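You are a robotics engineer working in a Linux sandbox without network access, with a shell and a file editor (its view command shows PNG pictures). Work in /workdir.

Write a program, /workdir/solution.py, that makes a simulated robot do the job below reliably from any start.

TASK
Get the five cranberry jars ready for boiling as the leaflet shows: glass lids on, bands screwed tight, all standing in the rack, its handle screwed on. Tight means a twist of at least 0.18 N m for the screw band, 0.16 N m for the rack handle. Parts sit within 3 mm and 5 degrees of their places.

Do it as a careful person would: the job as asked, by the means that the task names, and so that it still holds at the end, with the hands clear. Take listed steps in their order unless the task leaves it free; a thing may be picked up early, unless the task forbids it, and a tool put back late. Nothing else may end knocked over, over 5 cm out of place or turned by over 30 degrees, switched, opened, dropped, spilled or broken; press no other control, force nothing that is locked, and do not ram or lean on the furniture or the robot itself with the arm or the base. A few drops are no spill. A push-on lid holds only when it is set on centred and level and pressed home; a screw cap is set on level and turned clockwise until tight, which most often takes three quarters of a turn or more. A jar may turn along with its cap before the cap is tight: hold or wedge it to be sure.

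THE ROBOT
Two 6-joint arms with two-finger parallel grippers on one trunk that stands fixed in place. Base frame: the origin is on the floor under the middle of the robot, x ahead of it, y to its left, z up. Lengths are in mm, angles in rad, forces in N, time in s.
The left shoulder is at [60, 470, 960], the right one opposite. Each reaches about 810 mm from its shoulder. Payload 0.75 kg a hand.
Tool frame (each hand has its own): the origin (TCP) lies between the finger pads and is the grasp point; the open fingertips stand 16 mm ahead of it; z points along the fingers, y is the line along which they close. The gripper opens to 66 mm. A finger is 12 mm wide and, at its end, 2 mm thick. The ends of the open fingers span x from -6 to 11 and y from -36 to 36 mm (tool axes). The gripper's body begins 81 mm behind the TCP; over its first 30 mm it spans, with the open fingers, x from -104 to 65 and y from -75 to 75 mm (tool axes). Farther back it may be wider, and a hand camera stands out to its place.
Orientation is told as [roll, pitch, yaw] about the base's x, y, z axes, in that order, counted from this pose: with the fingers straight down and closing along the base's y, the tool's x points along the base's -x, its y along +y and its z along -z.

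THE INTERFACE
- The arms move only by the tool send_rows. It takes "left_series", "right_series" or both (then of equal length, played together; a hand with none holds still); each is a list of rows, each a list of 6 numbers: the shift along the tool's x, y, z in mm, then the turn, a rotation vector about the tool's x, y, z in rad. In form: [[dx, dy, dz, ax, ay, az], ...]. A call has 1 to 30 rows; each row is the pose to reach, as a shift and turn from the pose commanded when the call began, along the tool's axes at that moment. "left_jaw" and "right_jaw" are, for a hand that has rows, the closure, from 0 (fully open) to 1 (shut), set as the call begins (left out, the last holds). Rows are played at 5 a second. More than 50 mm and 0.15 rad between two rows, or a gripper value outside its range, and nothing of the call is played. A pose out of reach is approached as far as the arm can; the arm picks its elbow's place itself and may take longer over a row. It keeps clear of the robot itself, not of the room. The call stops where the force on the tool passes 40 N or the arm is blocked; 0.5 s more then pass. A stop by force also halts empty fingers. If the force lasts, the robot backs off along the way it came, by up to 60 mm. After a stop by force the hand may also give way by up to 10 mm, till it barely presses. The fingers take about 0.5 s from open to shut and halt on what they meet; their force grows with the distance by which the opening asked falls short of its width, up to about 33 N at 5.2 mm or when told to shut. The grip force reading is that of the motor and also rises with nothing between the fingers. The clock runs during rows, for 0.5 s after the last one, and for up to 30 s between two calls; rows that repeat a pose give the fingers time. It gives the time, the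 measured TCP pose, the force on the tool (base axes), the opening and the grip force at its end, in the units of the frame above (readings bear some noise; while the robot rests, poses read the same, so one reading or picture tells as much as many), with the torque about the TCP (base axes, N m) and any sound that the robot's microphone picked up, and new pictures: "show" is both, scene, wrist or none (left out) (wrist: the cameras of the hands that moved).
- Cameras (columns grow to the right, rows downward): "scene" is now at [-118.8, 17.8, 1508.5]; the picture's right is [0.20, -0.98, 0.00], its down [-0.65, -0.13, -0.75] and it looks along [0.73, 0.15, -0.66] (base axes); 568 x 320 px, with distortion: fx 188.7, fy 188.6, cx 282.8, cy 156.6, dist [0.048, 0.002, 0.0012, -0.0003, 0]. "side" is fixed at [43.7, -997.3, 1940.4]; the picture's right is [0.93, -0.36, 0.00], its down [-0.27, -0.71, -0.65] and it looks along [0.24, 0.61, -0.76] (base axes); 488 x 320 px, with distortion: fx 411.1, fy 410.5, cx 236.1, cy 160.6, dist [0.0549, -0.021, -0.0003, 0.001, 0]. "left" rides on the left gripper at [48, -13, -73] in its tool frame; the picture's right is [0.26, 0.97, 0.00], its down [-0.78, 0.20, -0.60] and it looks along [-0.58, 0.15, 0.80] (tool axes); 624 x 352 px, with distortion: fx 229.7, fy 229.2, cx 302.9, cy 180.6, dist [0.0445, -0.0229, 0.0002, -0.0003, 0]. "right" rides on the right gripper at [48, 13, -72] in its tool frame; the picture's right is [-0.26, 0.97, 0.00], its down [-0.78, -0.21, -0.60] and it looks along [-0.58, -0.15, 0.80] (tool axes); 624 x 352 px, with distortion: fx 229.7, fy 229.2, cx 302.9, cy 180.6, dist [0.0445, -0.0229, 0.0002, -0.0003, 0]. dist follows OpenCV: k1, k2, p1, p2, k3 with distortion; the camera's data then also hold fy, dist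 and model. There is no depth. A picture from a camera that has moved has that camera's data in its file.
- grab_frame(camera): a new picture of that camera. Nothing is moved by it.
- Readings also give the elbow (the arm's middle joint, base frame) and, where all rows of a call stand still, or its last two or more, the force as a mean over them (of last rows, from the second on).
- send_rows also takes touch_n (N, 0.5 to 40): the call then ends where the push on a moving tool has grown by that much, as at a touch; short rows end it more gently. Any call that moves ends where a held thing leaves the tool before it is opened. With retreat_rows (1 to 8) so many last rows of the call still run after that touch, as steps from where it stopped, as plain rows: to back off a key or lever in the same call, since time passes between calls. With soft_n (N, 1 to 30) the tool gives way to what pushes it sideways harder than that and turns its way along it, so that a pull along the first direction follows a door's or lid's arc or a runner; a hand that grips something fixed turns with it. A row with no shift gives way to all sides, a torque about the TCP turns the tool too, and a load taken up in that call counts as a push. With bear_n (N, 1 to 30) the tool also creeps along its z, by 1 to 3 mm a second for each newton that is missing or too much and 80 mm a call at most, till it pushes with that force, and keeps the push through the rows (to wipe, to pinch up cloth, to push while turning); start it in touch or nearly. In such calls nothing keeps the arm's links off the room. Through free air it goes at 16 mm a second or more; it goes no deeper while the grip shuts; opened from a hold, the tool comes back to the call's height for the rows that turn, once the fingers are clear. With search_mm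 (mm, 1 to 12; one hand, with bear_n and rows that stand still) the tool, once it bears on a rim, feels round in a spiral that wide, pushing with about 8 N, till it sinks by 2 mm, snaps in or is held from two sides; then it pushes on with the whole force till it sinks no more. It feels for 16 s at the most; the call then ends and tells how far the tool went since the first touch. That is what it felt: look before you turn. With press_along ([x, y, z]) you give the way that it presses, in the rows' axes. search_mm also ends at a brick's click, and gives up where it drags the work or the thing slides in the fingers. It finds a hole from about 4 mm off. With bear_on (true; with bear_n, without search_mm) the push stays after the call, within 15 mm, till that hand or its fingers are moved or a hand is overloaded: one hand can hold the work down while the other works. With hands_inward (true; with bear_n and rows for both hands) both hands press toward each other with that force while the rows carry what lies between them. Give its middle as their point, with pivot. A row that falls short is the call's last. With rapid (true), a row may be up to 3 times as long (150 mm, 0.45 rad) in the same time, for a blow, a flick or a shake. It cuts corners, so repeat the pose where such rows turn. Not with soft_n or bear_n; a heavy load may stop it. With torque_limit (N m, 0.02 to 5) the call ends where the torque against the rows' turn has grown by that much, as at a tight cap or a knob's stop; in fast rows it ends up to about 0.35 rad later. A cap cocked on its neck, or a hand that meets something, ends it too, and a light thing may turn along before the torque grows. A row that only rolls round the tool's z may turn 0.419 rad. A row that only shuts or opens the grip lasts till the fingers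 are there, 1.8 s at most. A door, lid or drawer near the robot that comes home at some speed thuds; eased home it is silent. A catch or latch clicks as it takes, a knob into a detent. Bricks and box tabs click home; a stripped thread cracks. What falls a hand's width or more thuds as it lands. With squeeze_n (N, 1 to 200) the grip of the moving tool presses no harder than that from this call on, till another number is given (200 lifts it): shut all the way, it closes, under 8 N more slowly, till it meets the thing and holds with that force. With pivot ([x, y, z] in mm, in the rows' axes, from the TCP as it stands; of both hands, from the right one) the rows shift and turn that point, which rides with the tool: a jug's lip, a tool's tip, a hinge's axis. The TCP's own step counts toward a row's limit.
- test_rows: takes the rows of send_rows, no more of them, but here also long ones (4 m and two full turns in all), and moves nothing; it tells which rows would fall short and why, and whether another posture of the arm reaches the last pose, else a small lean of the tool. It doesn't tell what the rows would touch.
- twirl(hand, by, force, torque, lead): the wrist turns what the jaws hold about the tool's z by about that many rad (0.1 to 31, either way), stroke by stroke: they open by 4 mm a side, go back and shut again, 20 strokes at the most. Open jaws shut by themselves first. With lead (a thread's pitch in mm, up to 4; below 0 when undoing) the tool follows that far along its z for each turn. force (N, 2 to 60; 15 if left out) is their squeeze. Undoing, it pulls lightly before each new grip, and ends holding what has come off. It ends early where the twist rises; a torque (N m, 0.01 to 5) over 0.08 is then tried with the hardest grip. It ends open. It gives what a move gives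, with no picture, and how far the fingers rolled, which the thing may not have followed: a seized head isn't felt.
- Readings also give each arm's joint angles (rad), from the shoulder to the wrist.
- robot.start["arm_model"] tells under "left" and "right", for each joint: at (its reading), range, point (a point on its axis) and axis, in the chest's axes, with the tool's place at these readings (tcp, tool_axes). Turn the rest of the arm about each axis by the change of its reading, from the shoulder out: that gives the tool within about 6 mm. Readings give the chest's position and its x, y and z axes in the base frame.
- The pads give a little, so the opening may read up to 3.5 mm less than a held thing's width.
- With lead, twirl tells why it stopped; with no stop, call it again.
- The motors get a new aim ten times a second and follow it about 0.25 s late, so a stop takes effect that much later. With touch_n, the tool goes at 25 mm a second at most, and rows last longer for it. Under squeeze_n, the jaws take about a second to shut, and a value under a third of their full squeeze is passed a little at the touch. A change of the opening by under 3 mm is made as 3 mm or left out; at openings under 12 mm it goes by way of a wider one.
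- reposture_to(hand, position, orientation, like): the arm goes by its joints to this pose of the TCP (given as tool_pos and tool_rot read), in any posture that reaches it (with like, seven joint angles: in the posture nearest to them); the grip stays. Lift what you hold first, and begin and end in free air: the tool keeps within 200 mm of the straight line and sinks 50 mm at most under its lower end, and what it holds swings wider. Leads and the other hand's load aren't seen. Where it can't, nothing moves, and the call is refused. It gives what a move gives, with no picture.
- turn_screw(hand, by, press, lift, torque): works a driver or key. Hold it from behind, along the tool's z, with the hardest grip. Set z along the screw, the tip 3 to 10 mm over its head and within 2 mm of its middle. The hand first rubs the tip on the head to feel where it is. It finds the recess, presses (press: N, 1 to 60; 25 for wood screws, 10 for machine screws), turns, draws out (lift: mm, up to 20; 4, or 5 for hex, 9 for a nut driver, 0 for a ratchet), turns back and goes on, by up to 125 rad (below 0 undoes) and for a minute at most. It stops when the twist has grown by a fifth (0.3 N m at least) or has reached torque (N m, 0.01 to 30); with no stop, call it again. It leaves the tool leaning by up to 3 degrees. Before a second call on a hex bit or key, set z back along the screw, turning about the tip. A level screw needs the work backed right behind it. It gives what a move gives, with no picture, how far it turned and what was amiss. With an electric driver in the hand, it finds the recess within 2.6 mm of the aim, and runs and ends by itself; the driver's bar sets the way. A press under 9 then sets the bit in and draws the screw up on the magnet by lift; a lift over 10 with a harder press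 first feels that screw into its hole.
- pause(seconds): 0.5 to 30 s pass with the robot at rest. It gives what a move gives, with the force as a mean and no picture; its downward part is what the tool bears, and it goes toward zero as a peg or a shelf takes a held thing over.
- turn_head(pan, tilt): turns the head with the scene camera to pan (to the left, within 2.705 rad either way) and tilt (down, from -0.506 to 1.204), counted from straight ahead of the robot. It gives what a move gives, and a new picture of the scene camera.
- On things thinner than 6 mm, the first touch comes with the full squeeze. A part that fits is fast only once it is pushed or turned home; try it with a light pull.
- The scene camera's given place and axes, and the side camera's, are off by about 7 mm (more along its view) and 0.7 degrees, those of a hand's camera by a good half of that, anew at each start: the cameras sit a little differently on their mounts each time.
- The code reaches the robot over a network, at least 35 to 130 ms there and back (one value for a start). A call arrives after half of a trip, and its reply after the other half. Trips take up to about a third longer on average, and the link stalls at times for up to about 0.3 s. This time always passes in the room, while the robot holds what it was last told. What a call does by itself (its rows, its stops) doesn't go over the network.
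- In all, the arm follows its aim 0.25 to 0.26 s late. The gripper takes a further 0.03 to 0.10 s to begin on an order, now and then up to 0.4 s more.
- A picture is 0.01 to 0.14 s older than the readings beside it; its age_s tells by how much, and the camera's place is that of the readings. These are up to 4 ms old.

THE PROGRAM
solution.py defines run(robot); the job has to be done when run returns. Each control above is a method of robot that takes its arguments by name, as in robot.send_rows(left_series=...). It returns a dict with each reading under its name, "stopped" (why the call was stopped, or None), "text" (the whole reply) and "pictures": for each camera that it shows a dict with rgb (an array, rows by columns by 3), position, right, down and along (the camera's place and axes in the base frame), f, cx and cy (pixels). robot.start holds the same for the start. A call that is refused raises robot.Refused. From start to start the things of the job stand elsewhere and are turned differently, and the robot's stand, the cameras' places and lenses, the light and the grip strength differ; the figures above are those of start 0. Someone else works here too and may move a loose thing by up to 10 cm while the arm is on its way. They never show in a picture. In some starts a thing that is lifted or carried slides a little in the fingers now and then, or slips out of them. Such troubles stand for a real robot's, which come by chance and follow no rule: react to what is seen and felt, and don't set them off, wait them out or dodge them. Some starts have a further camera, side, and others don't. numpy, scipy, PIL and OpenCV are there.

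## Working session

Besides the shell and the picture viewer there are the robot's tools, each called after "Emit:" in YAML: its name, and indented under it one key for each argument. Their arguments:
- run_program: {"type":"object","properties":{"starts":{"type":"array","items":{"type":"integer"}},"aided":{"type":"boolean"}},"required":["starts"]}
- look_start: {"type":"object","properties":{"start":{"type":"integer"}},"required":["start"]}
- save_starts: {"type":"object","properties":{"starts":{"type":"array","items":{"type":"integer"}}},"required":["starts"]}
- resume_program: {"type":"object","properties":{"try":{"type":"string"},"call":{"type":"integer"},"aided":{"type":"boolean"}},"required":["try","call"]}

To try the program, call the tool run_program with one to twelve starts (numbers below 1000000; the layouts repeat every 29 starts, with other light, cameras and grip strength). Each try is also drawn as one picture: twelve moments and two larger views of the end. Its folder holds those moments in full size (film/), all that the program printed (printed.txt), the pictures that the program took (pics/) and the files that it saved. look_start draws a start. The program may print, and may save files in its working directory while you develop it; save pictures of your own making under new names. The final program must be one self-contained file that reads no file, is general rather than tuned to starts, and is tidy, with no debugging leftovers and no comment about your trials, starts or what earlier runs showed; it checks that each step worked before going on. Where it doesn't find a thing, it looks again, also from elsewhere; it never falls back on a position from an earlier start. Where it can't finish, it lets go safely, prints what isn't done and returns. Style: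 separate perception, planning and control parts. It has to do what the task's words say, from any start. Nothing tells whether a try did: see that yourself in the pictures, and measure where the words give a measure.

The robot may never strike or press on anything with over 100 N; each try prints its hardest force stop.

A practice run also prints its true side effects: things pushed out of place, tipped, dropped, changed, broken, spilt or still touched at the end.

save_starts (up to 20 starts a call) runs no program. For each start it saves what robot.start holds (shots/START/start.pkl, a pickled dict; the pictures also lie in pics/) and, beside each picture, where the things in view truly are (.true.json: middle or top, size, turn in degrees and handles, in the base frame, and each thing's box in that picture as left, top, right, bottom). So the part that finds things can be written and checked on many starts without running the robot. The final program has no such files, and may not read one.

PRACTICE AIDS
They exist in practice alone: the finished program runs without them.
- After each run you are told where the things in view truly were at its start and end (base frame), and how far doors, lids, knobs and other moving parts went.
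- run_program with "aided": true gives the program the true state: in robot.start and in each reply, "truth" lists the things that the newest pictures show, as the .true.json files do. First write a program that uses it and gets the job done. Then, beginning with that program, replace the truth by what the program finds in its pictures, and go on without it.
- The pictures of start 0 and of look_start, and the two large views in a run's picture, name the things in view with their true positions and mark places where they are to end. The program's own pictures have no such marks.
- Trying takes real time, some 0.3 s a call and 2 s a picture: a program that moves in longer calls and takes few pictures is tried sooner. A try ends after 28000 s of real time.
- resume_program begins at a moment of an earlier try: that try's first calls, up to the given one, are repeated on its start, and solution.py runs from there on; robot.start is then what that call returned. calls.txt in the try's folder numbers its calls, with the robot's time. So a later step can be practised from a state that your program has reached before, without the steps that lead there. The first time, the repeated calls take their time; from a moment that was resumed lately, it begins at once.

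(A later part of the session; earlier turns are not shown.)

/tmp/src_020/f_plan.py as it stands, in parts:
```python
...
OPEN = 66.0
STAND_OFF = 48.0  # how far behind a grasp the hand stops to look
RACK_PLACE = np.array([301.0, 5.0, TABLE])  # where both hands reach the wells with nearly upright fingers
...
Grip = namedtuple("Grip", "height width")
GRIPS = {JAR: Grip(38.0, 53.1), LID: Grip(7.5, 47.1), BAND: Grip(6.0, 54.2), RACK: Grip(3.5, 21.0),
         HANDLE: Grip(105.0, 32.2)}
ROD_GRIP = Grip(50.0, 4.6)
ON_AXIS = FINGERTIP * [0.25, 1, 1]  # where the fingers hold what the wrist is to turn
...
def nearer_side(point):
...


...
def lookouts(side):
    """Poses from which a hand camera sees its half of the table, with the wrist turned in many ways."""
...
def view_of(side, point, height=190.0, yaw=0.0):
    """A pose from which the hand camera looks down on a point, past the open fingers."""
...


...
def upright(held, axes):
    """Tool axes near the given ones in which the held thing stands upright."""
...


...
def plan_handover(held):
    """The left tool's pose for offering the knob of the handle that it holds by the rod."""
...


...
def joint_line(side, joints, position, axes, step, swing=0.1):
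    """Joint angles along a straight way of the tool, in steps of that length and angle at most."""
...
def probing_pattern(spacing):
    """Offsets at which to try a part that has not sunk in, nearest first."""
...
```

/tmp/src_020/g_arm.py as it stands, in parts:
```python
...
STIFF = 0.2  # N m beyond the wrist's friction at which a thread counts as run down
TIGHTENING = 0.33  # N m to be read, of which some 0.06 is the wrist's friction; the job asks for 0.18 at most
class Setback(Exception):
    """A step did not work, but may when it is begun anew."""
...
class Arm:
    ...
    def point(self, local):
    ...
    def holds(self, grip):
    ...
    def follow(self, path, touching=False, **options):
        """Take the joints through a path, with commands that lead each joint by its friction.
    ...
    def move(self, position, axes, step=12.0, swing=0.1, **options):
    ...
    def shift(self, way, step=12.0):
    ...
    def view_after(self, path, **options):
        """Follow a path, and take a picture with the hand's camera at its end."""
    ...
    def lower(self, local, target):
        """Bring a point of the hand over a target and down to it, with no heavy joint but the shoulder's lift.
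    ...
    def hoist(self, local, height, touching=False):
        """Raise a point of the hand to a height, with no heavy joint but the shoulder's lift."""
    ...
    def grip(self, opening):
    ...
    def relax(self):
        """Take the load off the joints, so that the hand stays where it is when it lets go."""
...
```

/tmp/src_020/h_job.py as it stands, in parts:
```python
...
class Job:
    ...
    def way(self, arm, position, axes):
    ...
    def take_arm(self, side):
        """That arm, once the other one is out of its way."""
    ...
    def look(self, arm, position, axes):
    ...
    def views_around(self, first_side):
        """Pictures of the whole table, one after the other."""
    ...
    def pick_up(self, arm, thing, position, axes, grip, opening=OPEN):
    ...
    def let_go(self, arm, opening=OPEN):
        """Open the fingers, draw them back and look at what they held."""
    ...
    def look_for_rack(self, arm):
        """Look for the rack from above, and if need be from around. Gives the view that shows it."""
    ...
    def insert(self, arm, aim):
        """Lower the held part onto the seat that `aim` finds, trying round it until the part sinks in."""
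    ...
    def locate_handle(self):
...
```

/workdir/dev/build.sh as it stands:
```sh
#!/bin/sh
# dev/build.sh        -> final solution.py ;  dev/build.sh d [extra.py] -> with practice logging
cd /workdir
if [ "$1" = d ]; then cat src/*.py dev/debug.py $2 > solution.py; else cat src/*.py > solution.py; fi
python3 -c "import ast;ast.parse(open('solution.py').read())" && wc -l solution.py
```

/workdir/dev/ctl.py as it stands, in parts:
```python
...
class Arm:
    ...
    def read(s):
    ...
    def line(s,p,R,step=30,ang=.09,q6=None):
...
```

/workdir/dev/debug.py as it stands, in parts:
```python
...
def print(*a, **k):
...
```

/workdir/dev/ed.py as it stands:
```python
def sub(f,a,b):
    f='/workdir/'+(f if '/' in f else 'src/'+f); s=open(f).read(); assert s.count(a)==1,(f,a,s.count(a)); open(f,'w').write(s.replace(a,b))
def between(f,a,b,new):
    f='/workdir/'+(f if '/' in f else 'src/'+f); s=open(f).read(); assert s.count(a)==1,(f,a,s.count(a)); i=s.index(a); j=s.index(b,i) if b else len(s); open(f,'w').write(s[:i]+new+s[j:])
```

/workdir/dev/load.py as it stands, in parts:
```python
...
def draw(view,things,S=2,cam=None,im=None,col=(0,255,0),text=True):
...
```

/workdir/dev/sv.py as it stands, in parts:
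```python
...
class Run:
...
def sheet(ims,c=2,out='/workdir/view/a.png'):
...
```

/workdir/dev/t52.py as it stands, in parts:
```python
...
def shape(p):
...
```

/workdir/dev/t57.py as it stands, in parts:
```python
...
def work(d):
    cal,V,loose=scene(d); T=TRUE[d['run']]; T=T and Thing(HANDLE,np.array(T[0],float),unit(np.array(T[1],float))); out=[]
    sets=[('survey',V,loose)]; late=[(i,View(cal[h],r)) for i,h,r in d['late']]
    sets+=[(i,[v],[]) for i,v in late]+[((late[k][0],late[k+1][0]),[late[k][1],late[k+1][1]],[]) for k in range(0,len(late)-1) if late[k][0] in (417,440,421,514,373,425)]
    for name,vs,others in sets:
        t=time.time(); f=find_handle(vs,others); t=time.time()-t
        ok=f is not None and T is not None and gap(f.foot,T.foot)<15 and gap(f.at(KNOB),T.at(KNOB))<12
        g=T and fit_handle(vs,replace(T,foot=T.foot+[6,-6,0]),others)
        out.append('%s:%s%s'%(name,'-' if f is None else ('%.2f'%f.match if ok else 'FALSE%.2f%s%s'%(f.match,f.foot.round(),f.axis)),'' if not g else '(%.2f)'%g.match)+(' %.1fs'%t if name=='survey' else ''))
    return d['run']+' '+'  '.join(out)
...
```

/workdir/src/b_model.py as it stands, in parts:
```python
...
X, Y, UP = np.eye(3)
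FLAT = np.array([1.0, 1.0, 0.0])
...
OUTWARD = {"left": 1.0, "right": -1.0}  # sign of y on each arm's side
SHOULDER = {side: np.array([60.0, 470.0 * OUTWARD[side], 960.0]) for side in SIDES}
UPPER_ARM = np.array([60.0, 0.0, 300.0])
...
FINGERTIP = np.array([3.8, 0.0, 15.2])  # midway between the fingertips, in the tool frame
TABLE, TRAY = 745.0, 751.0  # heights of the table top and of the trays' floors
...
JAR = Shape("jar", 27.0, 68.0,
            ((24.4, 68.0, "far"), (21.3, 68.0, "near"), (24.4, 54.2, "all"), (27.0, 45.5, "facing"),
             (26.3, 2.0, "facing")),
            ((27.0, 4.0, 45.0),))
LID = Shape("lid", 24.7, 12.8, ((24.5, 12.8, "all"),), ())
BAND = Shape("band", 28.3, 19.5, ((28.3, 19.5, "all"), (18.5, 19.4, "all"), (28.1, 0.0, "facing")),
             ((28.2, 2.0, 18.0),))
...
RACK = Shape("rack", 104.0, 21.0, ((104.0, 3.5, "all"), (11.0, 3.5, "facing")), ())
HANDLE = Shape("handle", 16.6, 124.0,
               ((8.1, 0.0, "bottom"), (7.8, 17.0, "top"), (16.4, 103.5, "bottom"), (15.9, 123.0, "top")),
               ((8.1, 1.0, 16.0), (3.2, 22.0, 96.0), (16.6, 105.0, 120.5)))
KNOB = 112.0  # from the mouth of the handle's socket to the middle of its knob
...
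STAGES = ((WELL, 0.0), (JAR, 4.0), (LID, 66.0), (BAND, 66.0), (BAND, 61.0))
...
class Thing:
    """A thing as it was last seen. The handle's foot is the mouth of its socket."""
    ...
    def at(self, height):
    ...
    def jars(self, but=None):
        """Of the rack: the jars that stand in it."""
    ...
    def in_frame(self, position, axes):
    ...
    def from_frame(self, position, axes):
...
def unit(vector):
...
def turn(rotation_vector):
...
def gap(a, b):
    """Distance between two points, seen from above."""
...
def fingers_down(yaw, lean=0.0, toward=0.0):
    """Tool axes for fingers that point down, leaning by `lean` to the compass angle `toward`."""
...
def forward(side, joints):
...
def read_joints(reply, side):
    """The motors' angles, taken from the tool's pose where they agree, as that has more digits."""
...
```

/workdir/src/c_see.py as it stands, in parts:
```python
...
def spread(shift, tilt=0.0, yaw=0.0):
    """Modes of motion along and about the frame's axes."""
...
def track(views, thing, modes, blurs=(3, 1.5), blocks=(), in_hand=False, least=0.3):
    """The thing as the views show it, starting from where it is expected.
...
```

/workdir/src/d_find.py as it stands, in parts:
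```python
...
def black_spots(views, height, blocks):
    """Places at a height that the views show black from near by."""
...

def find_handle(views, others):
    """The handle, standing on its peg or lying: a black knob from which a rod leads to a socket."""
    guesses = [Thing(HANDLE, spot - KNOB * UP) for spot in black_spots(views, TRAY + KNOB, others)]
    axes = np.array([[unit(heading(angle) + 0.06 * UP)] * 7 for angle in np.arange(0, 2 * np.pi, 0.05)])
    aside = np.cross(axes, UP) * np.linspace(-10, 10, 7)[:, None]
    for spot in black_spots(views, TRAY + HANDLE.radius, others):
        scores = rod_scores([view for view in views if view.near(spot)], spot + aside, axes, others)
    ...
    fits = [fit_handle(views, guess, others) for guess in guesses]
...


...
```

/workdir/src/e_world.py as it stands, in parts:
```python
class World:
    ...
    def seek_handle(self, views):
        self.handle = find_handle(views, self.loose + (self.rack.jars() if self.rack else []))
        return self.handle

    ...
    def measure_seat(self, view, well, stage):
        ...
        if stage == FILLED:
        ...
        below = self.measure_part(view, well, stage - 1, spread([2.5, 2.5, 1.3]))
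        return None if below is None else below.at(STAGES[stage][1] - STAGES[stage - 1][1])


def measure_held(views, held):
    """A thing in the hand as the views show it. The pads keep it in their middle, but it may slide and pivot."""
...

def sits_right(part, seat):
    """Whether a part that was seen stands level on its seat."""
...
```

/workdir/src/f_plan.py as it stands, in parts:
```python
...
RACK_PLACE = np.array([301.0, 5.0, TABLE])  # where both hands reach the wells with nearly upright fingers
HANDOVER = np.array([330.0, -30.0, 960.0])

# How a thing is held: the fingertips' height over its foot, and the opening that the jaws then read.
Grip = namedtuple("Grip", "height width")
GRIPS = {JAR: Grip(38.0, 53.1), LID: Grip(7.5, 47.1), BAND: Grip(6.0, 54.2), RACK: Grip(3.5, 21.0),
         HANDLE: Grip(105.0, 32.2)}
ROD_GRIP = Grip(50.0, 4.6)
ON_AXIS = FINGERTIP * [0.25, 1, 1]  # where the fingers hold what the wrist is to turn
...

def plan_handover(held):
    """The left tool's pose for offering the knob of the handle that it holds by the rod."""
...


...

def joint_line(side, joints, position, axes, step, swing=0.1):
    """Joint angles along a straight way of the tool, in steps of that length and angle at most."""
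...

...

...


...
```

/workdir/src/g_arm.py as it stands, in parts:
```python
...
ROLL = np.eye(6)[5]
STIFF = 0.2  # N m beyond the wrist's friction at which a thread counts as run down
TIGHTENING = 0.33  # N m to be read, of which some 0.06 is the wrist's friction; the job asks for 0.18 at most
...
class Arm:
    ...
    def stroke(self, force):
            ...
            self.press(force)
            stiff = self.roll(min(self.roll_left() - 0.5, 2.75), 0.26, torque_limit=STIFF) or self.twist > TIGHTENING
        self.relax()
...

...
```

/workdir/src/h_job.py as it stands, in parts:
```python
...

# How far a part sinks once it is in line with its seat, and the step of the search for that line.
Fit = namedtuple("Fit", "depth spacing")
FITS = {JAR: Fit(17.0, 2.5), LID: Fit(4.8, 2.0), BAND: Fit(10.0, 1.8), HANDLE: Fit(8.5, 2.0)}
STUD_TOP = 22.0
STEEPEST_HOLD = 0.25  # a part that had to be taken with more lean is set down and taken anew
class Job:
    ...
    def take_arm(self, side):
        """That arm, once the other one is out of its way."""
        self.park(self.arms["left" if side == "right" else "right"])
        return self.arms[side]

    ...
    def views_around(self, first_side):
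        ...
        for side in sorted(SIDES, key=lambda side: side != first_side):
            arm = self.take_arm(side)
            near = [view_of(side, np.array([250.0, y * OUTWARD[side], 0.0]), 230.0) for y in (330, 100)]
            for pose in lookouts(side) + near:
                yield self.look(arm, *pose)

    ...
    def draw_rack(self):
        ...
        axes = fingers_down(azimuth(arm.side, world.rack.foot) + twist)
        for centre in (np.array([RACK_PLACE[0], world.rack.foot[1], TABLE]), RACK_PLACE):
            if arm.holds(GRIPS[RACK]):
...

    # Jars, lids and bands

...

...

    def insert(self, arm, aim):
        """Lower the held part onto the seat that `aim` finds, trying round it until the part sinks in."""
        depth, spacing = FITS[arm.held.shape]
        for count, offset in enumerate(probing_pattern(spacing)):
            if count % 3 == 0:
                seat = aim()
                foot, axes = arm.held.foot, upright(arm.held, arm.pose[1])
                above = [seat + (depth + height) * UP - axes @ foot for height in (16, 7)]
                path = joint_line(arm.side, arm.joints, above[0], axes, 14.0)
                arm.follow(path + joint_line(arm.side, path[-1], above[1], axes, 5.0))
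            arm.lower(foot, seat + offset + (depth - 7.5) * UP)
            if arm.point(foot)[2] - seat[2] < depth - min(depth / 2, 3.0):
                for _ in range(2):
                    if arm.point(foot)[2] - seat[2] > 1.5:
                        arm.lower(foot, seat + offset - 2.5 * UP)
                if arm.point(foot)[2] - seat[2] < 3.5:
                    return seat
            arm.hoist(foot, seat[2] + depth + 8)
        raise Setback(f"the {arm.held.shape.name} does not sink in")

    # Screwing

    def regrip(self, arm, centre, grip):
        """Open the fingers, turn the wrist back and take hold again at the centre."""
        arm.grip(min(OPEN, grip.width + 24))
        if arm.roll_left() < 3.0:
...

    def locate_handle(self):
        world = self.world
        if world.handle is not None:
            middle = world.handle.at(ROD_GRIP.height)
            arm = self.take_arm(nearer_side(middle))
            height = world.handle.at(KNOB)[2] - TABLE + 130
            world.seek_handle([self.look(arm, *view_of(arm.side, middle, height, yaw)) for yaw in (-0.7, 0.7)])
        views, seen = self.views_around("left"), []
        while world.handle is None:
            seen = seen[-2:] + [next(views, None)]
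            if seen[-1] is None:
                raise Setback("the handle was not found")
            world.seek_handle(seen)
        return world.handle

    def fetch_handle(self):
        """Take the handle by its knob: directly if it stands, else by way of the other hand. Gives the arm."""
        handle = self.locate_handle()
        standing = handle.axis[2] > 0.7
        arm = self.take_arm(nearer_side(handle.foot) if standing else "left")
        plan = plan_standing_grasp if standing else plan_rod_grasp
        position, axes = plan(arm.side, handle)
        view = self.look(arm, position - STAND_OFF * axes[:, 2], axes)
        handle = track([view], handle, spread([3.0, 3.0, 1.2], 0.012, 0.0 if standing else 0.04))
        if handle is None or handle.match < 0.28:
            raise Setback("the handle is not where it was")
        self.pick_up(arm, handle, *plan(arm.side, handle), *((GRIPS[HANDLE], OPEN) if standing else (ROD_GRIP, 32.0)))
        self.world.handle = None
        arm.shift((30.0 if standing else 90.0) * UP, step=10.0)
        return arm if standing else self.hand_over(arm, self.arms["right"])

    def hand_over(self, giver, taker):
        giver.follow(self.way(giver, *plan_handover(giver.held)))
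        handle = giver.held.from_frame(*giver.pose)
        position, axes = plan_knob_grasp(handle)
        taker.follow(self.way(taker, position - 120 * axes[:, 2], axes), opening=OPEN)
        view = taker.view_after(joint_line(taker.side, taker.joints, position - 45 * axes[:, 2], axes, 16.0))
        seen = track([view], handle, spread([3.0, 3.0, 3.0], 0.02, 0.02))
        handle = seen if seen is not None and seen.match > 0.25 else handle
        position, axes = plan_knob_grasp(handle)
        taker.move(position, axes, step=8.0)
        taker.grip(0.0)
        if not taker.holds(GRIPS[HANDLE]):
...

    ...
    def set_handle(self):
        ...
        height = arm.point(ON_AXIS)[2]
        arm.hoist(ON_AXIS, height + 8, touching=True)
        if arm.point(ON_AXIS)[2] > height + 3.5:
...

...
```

```bash
cd /workdir && cat > /tmp/e.py <<'EOF'
exec(open('/workdir/dev/ed.py').read())
# perception
sub('d_find.py','''def find_handle(views, others):
    """The handle, standing on its peg or lying: a black knob from which a rod leads to a socket."""
    guesses = [Thing(HANDLE, spot - KNOB * UP) for spot in black_spots(views, TRAY + KNOB, others)]
''','''def find_handle(views, others, expected):
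    """The handle, standing on its peg or lying: a black knob from which a rod leads to a socket."""
    guesses = [] if expected is None else [expected]
    guesses += [Thing(HANDLE, spot - KNOB * UP) for spot in black_spots(views, TRAY + KNOB, others)]
''')
sub('e_world.py','''find_handle(views, self.loose + (self.rack.jars() if self.rack else []))''','''find_handle(views, self.loose + (self.rack.jars() if self.rack else []), self.handle)''')
sub('e_world.py','''        return None if below is None else below.at(STAGES[stage][1] - STAGES[stage - 1][1])
''','''        if below is None:
            return None
        seat = below.at(STAGES[stage][1] - STAGES[stage - 1][1])
        return seat + (TABLE + STAGES[stage][1] - seat[2]) / 2 * UP
''')
sub('e_world.py','''def sits_right(part, seat):''','''def measure_offered(view, handle, pinch, hinge):
    """The handle that the other hand holds out. It may have slid, and pivoted about the line between that hand's pads."""
    pivot = np.r_[np.cross(hinge, handle.at(HANDLE.height) - pinch), hinge]
    modes = np.vstack([spread([2.0, 2.0, 2.0], 0.01, 0.01), 0.08 * pivot, np.r_[3 * handle.axis, 0, 0, 0]])
    fit = track([view], handle, modes)
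    return fit if fit is not None and fit.match > 0.25 else handle


def sits_right(part, seat):''')
# planning
sub('f_plan.py','LID: Grip(7.5, 47.1)','LID: Grip(9.0, 47.1)')
sub('f_plan.py','ROD_GRIP = Grip(50.0, 4.6)','ROD_GRIP = Grip(50.0, 5.8)')
sub('f_plan.py','HANDOVER = np.array([330.0, -30.0, 960.0])\n','')
between('f_plan.py','def plan_handover(held):','def joint_line','''def plan_handover(side, held):
    """The tool's pose for offering to the other hand the knob of the handle that it holds by the rod."""
    inward = -OUTWARD[side] * np.pi / 2
    axes = fingers_down(inward, np.pi / 4, inward) @ turn(np.cross(held.axis, -X))
    return np.array([330.0, -30.0 * OUTWARD[side], 960.0]) - axes @ held.at(KNOB), axes


def plan_knob_grasp(side, handle):
    """The tool's pose for taking the offered handle by its knob, in line with its rod."""
    inward = -OUTWARD[side] * np.pi / 2
    axes = fingers_down(inward, np.pi / 4, inward)
    axes = turn(np.cross(axes[:, 2], -handle.axis)) @ axes
    return handle.at(GRIPS[HANDLE].height) - axes @ ON_AXIS, axes


''')
sub('b_model.py','''SHOULDER = {''','''OTHER = {"left": "right", "right": "left"}
SHOULDER = {''')
# arm
sub('g_arm.py','STIFF = 0.2 ','STIFF = 0.15 ')
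sub('g_arm.py','torque_limit=STIFF) or self.twist > TIGHTENING','torque_limit=STIFF) or self.twist > STIFF + 0.04')
# job
between('h_job.py','# How far a part sinks','STUD_TOP','''# How far a part sinks once it is in line with its seat, the height over its seat at which it still
# counts as sunk in, and the step of the search for that line.
Fit = namedtuple("Fit", "depth margin spacing")
FITS = {JAR: Fit(17.0, 6.0, 2.5), LID: Fit(4.8, 2.2, 2.0), BAND: Fit(10.0, 4.0, 1.8), HANDLE: Fit(8.5, 4.0, 2.0)}
''')
sub('h_job.py','self.arms["left" if side == "right" else "right"]','self.arms[OTHER[side]]')
sub('h_job.py','''            arm = self.take_arm(side)
            near = [view_of(side, np.array([250.0, y * OUTWARD[side], 0.0]), 230.0) for y in (330, 100)]
            for pose in lookouts(side) + near:
                yield self.look(arm, *pose)''','''            near = [view_of(side, np.array([250.0, y * OUTWARD[side], 0.0]), 230.0) for y in (330, 100)]
            for pose in lookouts(side) + near:
                yield self.look(self.take_arm(side), *pose)''')
between('h_job.py','        for centre in (np.array([RACK_PLACE[0]','    # Jars, lids and bands','''        for leg in range(3):
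            reached = arm.point(FINGERTIP)
            centre = (reached + (RACK_PLACE - reached) * X, RACK_PLACE, 2 * RACK_PLACE - reached)[leg]  # the drag holds the arm back
            if arm.holds(GRIPS[RACK]):
                tips = centre * FLAT + (TABLE + GRIPS[RACK].height - 1) * UP
                arm.move(tips - axes @ FINGERTIP, axes, step=14.0, swing=0.04, touching=True)
        world.rack = replace(world.rack, foot=arm.point(FINGERTIP) * FLAT + TABLE * UP, yaw=world.rack.yaw + twist)
        arm.relax()
        self.let_go(arm, 46.0)
        self.look_for_rack(arm)
        if gap(world.rack.foot, RACK_PLACE) > 18:
            raise Setback("the rack did not follow the hand")

''')
between('h_job.py','    def insert(self, arm, aim):','    # Screwing','''    def insert(self, arm, aim):
        """Lower the held part onto the seat that `aim` finds, trying round it until the part sinks in.

        Once a whole ring of places has been tried, the lowest level that the part got to counts as its seat.
        """
        (depth, margin, spacing), lowest = FITS[arm.held.shape], np.inf
        for count, offset in enumerate(probing_pattern(spacing)):
            if count % 3 == 0:
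                seat = aim()
                foot, axes = arm.held.foot, upright(arm.held, arm.pose[1])
                above = [seat + (depth + height) * UP - axes @ foot for height in (16, 7)]
                path = joint_line(arm.side, arm.joints, above[0], axes, 14.0)
                arm.follow(path + joint_line(arm.side, path[-1], above[1], axes, 5.0))
            arm.lower(foot, seat + offset + (depth - 7.5) * UP)
            for _ in range(2):
                if 1.5 < arm.point(foot)[2] - seat[2] < max(depth - 3, margin):
                    arm.lower(foot, seat + offset - 2.5 * UP)
            rest = arm.point(foot)[2] - seat[2]
            if rest < margin or (count >= 10 and rest < min(lowest + 1, margin + 3)):
                return seat
            lowest = min(lowest, rest)
            arm.hoist(foot, seat[2] + depth + 8)
        raise Setback(f"the {arm.held.shape.name} does not sink in")

''')
between('h_job.py','    def locate_handle(self):','        taker.grip(0.0)','''    def locate_handle(self):
        """The handle as it shows from above. If it is not where it was, the hands look round for it."""
        world, views = self.world, self.views_around("left")
        while True:
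            if world.handle is not None:
                middle, height = world.handle.at(ROD_GRIP.height), world.handle.at(KNOB)[2] - TABLE + 130
                arm = self.take_arm(nearer_side(middle))
                if world.seek_handle([self.look(arm, *view_of(arm.side, middle, height, yaw)) for yaw in (-0.7, 0.7)]):
                    return world.handle
            view = next(views, None)
            if view is None:
                raise Setback("the handle was not found")
            world.seek_handle([view])

    def fetch_handle(self):
        """Take the handle by its knob: directly if it stands, else by way of the other hand. Gives the arm."""
        handle = self.locate_handle()
        standing = handle.axis[2] > 0.7
        arm = self.take_arm(nearer_side(handle.at(ROD_GRIP.height)))
        plan = plan_standing_grasp if standing else plan_rod_grasp
        position, axes = plan(arm.side, handle)
        view = self.look(arm, position - STAND_OFF * axes[:, 2], axes)
        handle = track([view], handle, spread([3.0, 3.0, 1.2], 0.012, 0.0 if standing else 0.04))
        if handle is None or handle.match < 0.33:
            raise Setback("the handle is not where it was")
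        self.pick_up(arm, handle, *plan(arm.side, handle), *((GRIPS[HANDLE], OPEN) if standing else (ROD_GRIP, 32.0)))
        self.world.handle = None
        arm.shift((30.0 if standing else 90.0) * UP, step=10.0)
        return arm if standing else self.hand_over(arm, self.arms[OTHER[arm.side]])

    def hand_over(self, giver, taker):
        giver.follow(self.way(giver, *plan_handover(giver.side, giver.held)))
        handle = giver.held.from_frame(*giver.pose)
        position, axes = plan_knob_grasp(taker.side, handle)
        taker.follow(self.way(taker, position - 120 * axes[:, 2], axes), opening=OPEN)
        view = taker.view_after(joint_line(taker.side, taker.joints, position - 45 * axes[:, 2], axes, 16.0))
        handle = measure_offered(view, handle, handle.at(ROD_GRIP.height), giver.pose[1][:, 1])
        position, axes = plan_knob_grasp(taker.side, handle)
        taker.move(position, axes, step=8.0)
''')
sub('h_job.py','arm.hoist(ON_AXIS, height + 8, touching=True)','arm.hoist(ON_AXIS, height + 13, touching=True)')
EOF
python3 /tmp/e.py; sed -i 's/f=find_handle(vs,others)/f=find_handle(vs,others,None)/' dev/t57.py
cat > dev/t58.py <<'EOF'
exec(open('/workdir/dev/sv.py').read())
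T=lambda p,a:Thing(HANDLE,np.array(p,float),unit(np.array(a,float)))
ims=[]
for run,h,c,g,o,hv in (('020_start1',T([579.5,538.5,762],[.11,-.99,.05]),423,426,430,(437,438)),('020_start12',T([634.4,556,767],[-.59,-.81,.02]),517,520,524,(531,532)),('020_start22',T([520,314.5,762],[-.9,.44,.06]),492,495,501,(508,509))):
    R=Run(run); pose=lambda i,s:forward(s,read_joints(R.L[i][1],s)+R.cal[s].offsets)
    h=track([R.view(c)],h,spread([3.0, 3.0, 1.2], 0.012, 0.04)); print(run,'close',h.foot,h.axis,h.match)
    for tilt in (0,.1,-.1):
        held=h.in_frame(*pose(g,'left')); held.foot[1]=0; held.axis=unit(held.axis*[1,0,1])
        p=held.at(50); ax=turn(tilt*Y)@held.axis; held=Thing(HANDLE,p-50*ax,ax)
        w=held.from_frame(*pose(o,'left')); v=R.view(o)
        f=measure_offered(v,w,w.at(50),pose(o,'left')[1][:,1]); k=f.in_frame(*pose(o+2,'right'))
        print('  tilt',tilt,'knob',w.at(KNOB),'->',f.at(KNOB),'m%.2f'%f.match,'in taker',k.foot,k.axis.round(3))
        if tilt==0: ims.append(draw(v,[f],S=1.3)); k0=k
    k0.foot[1]=0; k0.axis=unit(k0.axis*[1,0,1]); V=[R.view(i) for i in hv]; m=measure_held(V,k0); print('  held',m.foot,m.axis.round(3),m.match)
    ims.append(draw(V[0],[m.from_frame(*V[0].tool)],S=1.3))
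sheet(ims,2)
EOF
python3 dev/t58.py
```

```text
020_start1 close [580.29 538.33 762.49] [ 0.1  -0.99  0.05] 0.487546269369927
  tilt 0 knob [331.99 -33.1  958.92] -> [329.66 -32.36 957.6 ] m0.48 in taker [  3.55   1.58 117.66] [-0.01 -0.   -1.  ]
  tilt 0.1 knob [332.   -37.28 954.35] -> [329.65 -32.34 957.62] m0.49 in taker [  3.54   1.56 117.65] [-0.01 -0.   -1.  ]
  tilt -0.1 knob [331.98 -28.47 963.05] -> [329.64 -32.37 957.62] m0.48 in taker [  3.57   1.56 117.64] [-0.01 -0.   -1.  ]
  held [  3.15  -0.12 120.68] [-0.01 -0.   -1.  ] 0.49373775740982456
020_start12 close [634.45 556.32 767.35] [-0.59 -0.81  0.02] 0.7207844487057983
  tilt 0 knob [332.31 -28.82 955.27] -> [331.73 -27.43 958.46] m0.50 in taker [  5.33   0.61 119.97] [-0.02  0.   -1.  ]
  tilt 0.1 knob [332.31 -32.89 950.59] -> [331.73 -27.45 958.46] m0.49 in taker [  5.33   0.5  119.95] [-0.02  0.   -1.  ]
  tilt -0.1 knob [332.3  -24.31 959.52] -> [331.74 -27.42 958.45] m0.50 in taker [  5.33   0.58 119.97] [-0.02  0.   -1.  ]
  held [  6.35   0.1  125.54] [-0.03 -0.   -1.  ] 0.4896917432745038
020_start22 close [520.34 316.06 762.05] [-0.9   0.43  0.06] 0.4827364643434224
  tilt 0 knob [331.75 -30.66 961.81] -> [332.23 -32.88 958.27] m0.34 in taker [-11.01  -0.63 115.94] [ 0.13  0.   -0.99]
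  tilt 0.1 knob [331.77 -34.53 956.97] -> [332.17 -32.84 958.24] m0.35 in taker [-11.61  -0.33 115.91] [ 0.14  0.   -0.99]
  tilt -0.1 knob [331.73 -26.33 966.24] -> [332.11 -33.18 958.37] m0.34 in taker [-11.27  -0.3  115.59] [ 0.14  0.   -0.99]
  held [-11.5   -0.62 115.36] [ 0.13  0.   -0.99] 0.375410644306975
```

View /workdir/view/a.png

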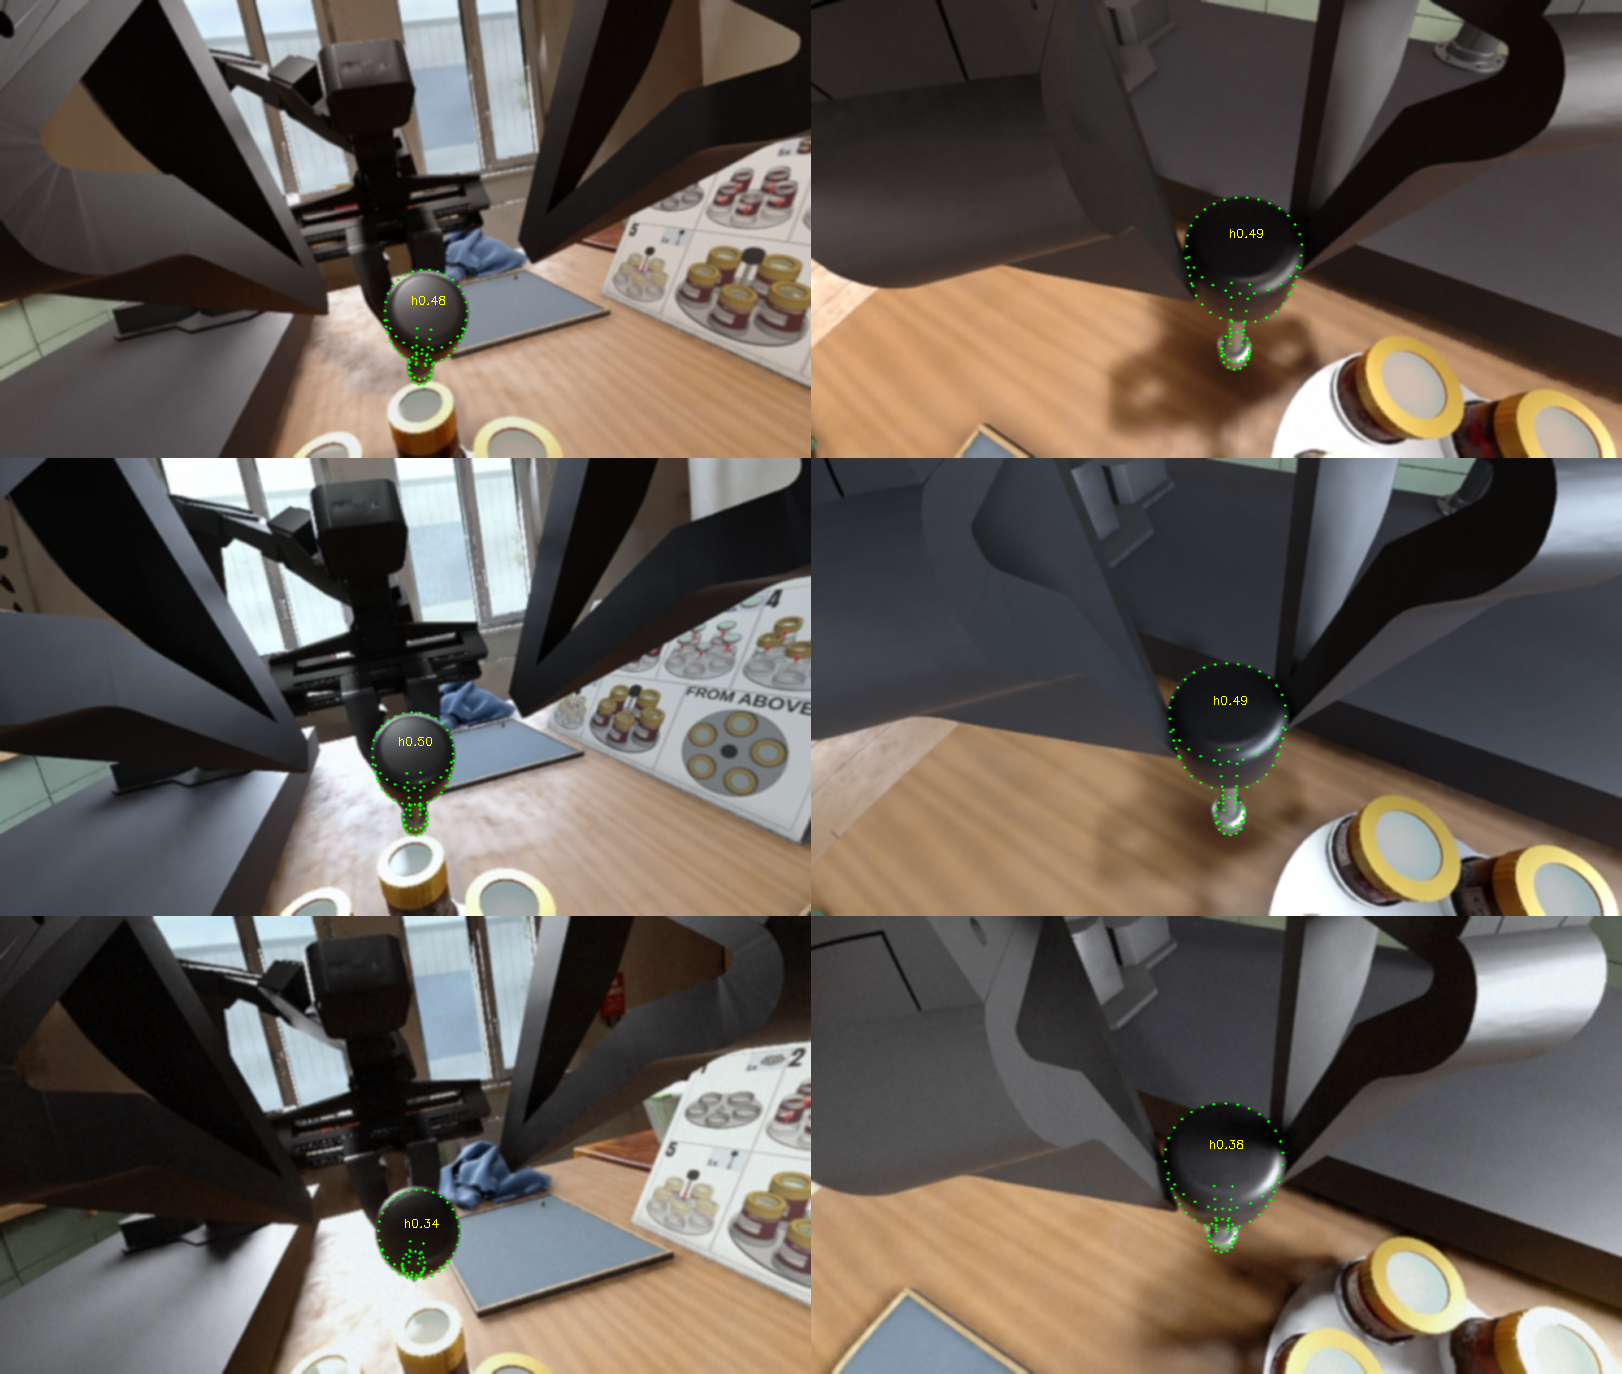

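```bash
cd /workdir && cat dev/fake.py | head -90; dev/build.sh d && timeout 500 python3 dev/fake.py 3 2 2>&1 | tail -12
```

```text
"""kinematic smoke test: ideal robot, perception stubbed by truth of shots/N"""
import sys; exec(open('/workdir/dev/load.py').read()); exec(open('/workdir/dev/debug.py').read())
class Fake:
    class Refused(Exception): pass
    trace='/tmp/fake_trace.txt'
    def __init__(s,n,handle):
        s.start=pickle.load(open(f'/workdir/shots/{n}/start.pkl','rb')); T={}
        for f in glob.glob(f'/workdir/shots/{n}/**/*.true.json',recursive=True):
            j=json.load(open(f)); j=j if isinstance(j,list) else [v for v in j.values() if isinstance(v,list)][0]
            for t in truths({'truth':[x for x in j if x['name'].split()[-1] in('jar','lid','band','rack')]}): T[(t.shape.name,)+tuple(t.foot[:2].round())]=t
        s.things=list(T.values()); s.handle=handle; s.q={h:read_joints(s.start,h) for h in SIDES}; s.c={h:s.q[h]-sag(s.q[h]) for h in SIDES}; s.w={h:66. for h in SIDES}; s.t=0; s.roll=0; s.worst=[]; s.bend=(9,0); s.pics=0
    def send_rows(s,**k):
        h='left' if 'left_series' in k else 'right'; rows=np.array(k[h+'_series']); assert 1<=len(rows)<=30,len(rows); p0,R0=forward(h,s.c[h]); prev=np.zeros(6); stop=None
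        f=sys._getframe(); L={}
        while f: L.setdefault(f.f_code.co_name,f.f_locals); f=f.f_back
        if h+'_jaw' in k:
            j=k[h+'_jaw']; assert 0<=j<=1
            s.w[h]=66*(1-j) if j<1 else L['take']['grip'].width if 'take' in L else 32.2 if 'hand_over' in L else L['regrip']['grip'].width
        for r in rows:
            d=turn_of(turn(prev[3:]).T@turn(r[3:])); pure=np.abs(d[:2]).max()<1e-4 and np.abs(r[:3]-prev[:3]).max()<1e-2
            if np.linalg.norm(r[:3]-prev[:3])>50 or np.linalg.norm(r[3:]-prev[3:])>(.419 if pure else .15): raise s.Refused('row limit %s %s'%(r-prev,d))
            prev=r; c=inverse(h,p0+R0@r[:3],R0@turn(r[3:])); c[5]=s.c[h][5]+wrap(c[5]-s.c[h][5]); dq=abs(c[5]-s.c[h][5]); s.c[h]=c; s.t+=.2; s.bend=min(s.bend,(round(c[4],2),len(_LOG)))
            assert np.linalg.norm(forward(h,c)[0]-p0-R0@r[:3])<.5,'reach'; assert abs(c[5])<3.04 and c[4]<2.19 and -1.8<c[1]<1.2 and c[2]<3.1,c
            x=c+sag(s.q[h]); b=friction(s.q[h]); q=np.clip(s.q[h],x-b,x+b)
            if 'stroke' in L or 'press' in L or 'relax' in L or ('hoist' in L and 'insert' not in L and 'set_handle' in L): q[:5]=s.q[h][:5]
            s.q[h]=q
            if 'torque_limit' in k:
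                s.roll+=dq
                if s.roll>(8 if s.w[h]>40 else 19): stop='the torque grew'; s.c[h]=s.q[h].copy(); break
        if 'let_go' in L and 'set_handle' not in L: s.roll=0
        s.t+=.7; o={'clock':s.t,'stopped':stop,'pictures':s.start['pictures']}; s.pics+='show' in k
        for h in SIDES:
            p,R=forward(h,s.q[h]); o.update({h+'_tool_pos':p,h+'_tool_rot':Rotation.from_matrix(R@fingers_down(0)).as_euler('xyz'),h+'_joint angles':np.insert(s.q[h],2,0),h+'_grip_width':s.w[h],h+'_wrist_force':[0,0,0],h+'_wrist_torque':[0,0,.4*('wrench' in L and 'roll' in L and 'torque_limit' not in k)]})
        return o
def track(views,t,*a,**k): return replace(t,match=.9)
def looks_right(v,t): return t is not None
unmistakable=looks_right
def detect(*a): return []
def calibrate_mount(*a): return 1
def find_handle(*a): return F.handle
def sv(w,views): w.loose=[t for t in F.things if t.shape is not RACK]; w.rack=[t for t in F.things if t.shape is RACK][0]; w.handle=F.handle
World.survey=sv
_e=easiest
def easiest(side,poses,opening,ob):
    r=_e(side,poses,opening,ob)
    if r is not None: F.worst.append((round(clearance(r[0]+hand_points(opening)@r[1].T,ob)),round(float(np.arccos(min(1,-r[1][2,2]))),2)))
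    return r
for n in map(int,sys.argv[1:]):
    a=n*1.3; ax=unit(heading(a)+.07*UP); H=Thing(HANDLE,np.array([625,480,751.])) if n%5==2 else Thing(HANDLE,np.array([640,520,764.])-62*ax,ax)
    F=Fake(n,H); print(n,''.join(sorted(t.shape.name[0] for t in F.things)),end=' ',file=sys.stdout); t=time.time()
    try: run(F)
    except Exception as e: _tb.print_exc(limit=-4)
    _print('   sim %.0f s, calls %d, pics %d, cpu %.1f'%(F.t,len(_LOG),F.pics,time.time()-t),'bend',F.bend,'min clr',min(F.worst or [0]),'max lean',max([w[1] for w in F.worst] or [0])); _LOG.clear()
1807 solution.py
3 bbbbbjjjjjlllllr Done: five closed jars stand in the rack, and its handle is on.
   sim 820 s, calls 417, pics 81, cpu 5.3 bend (np.float64(0.42), 181) min clr (11, 0.5) max lean 0.5
2 bbbbbjjjjjlllllr Done: five closed jars stand in the rack, and its handle is on.
   sim 774 s, calls 399, pics 78, cpu 5.0 bend (np.float64(0.61), 90) min clr (12, 0.0) max lean 0.36
```

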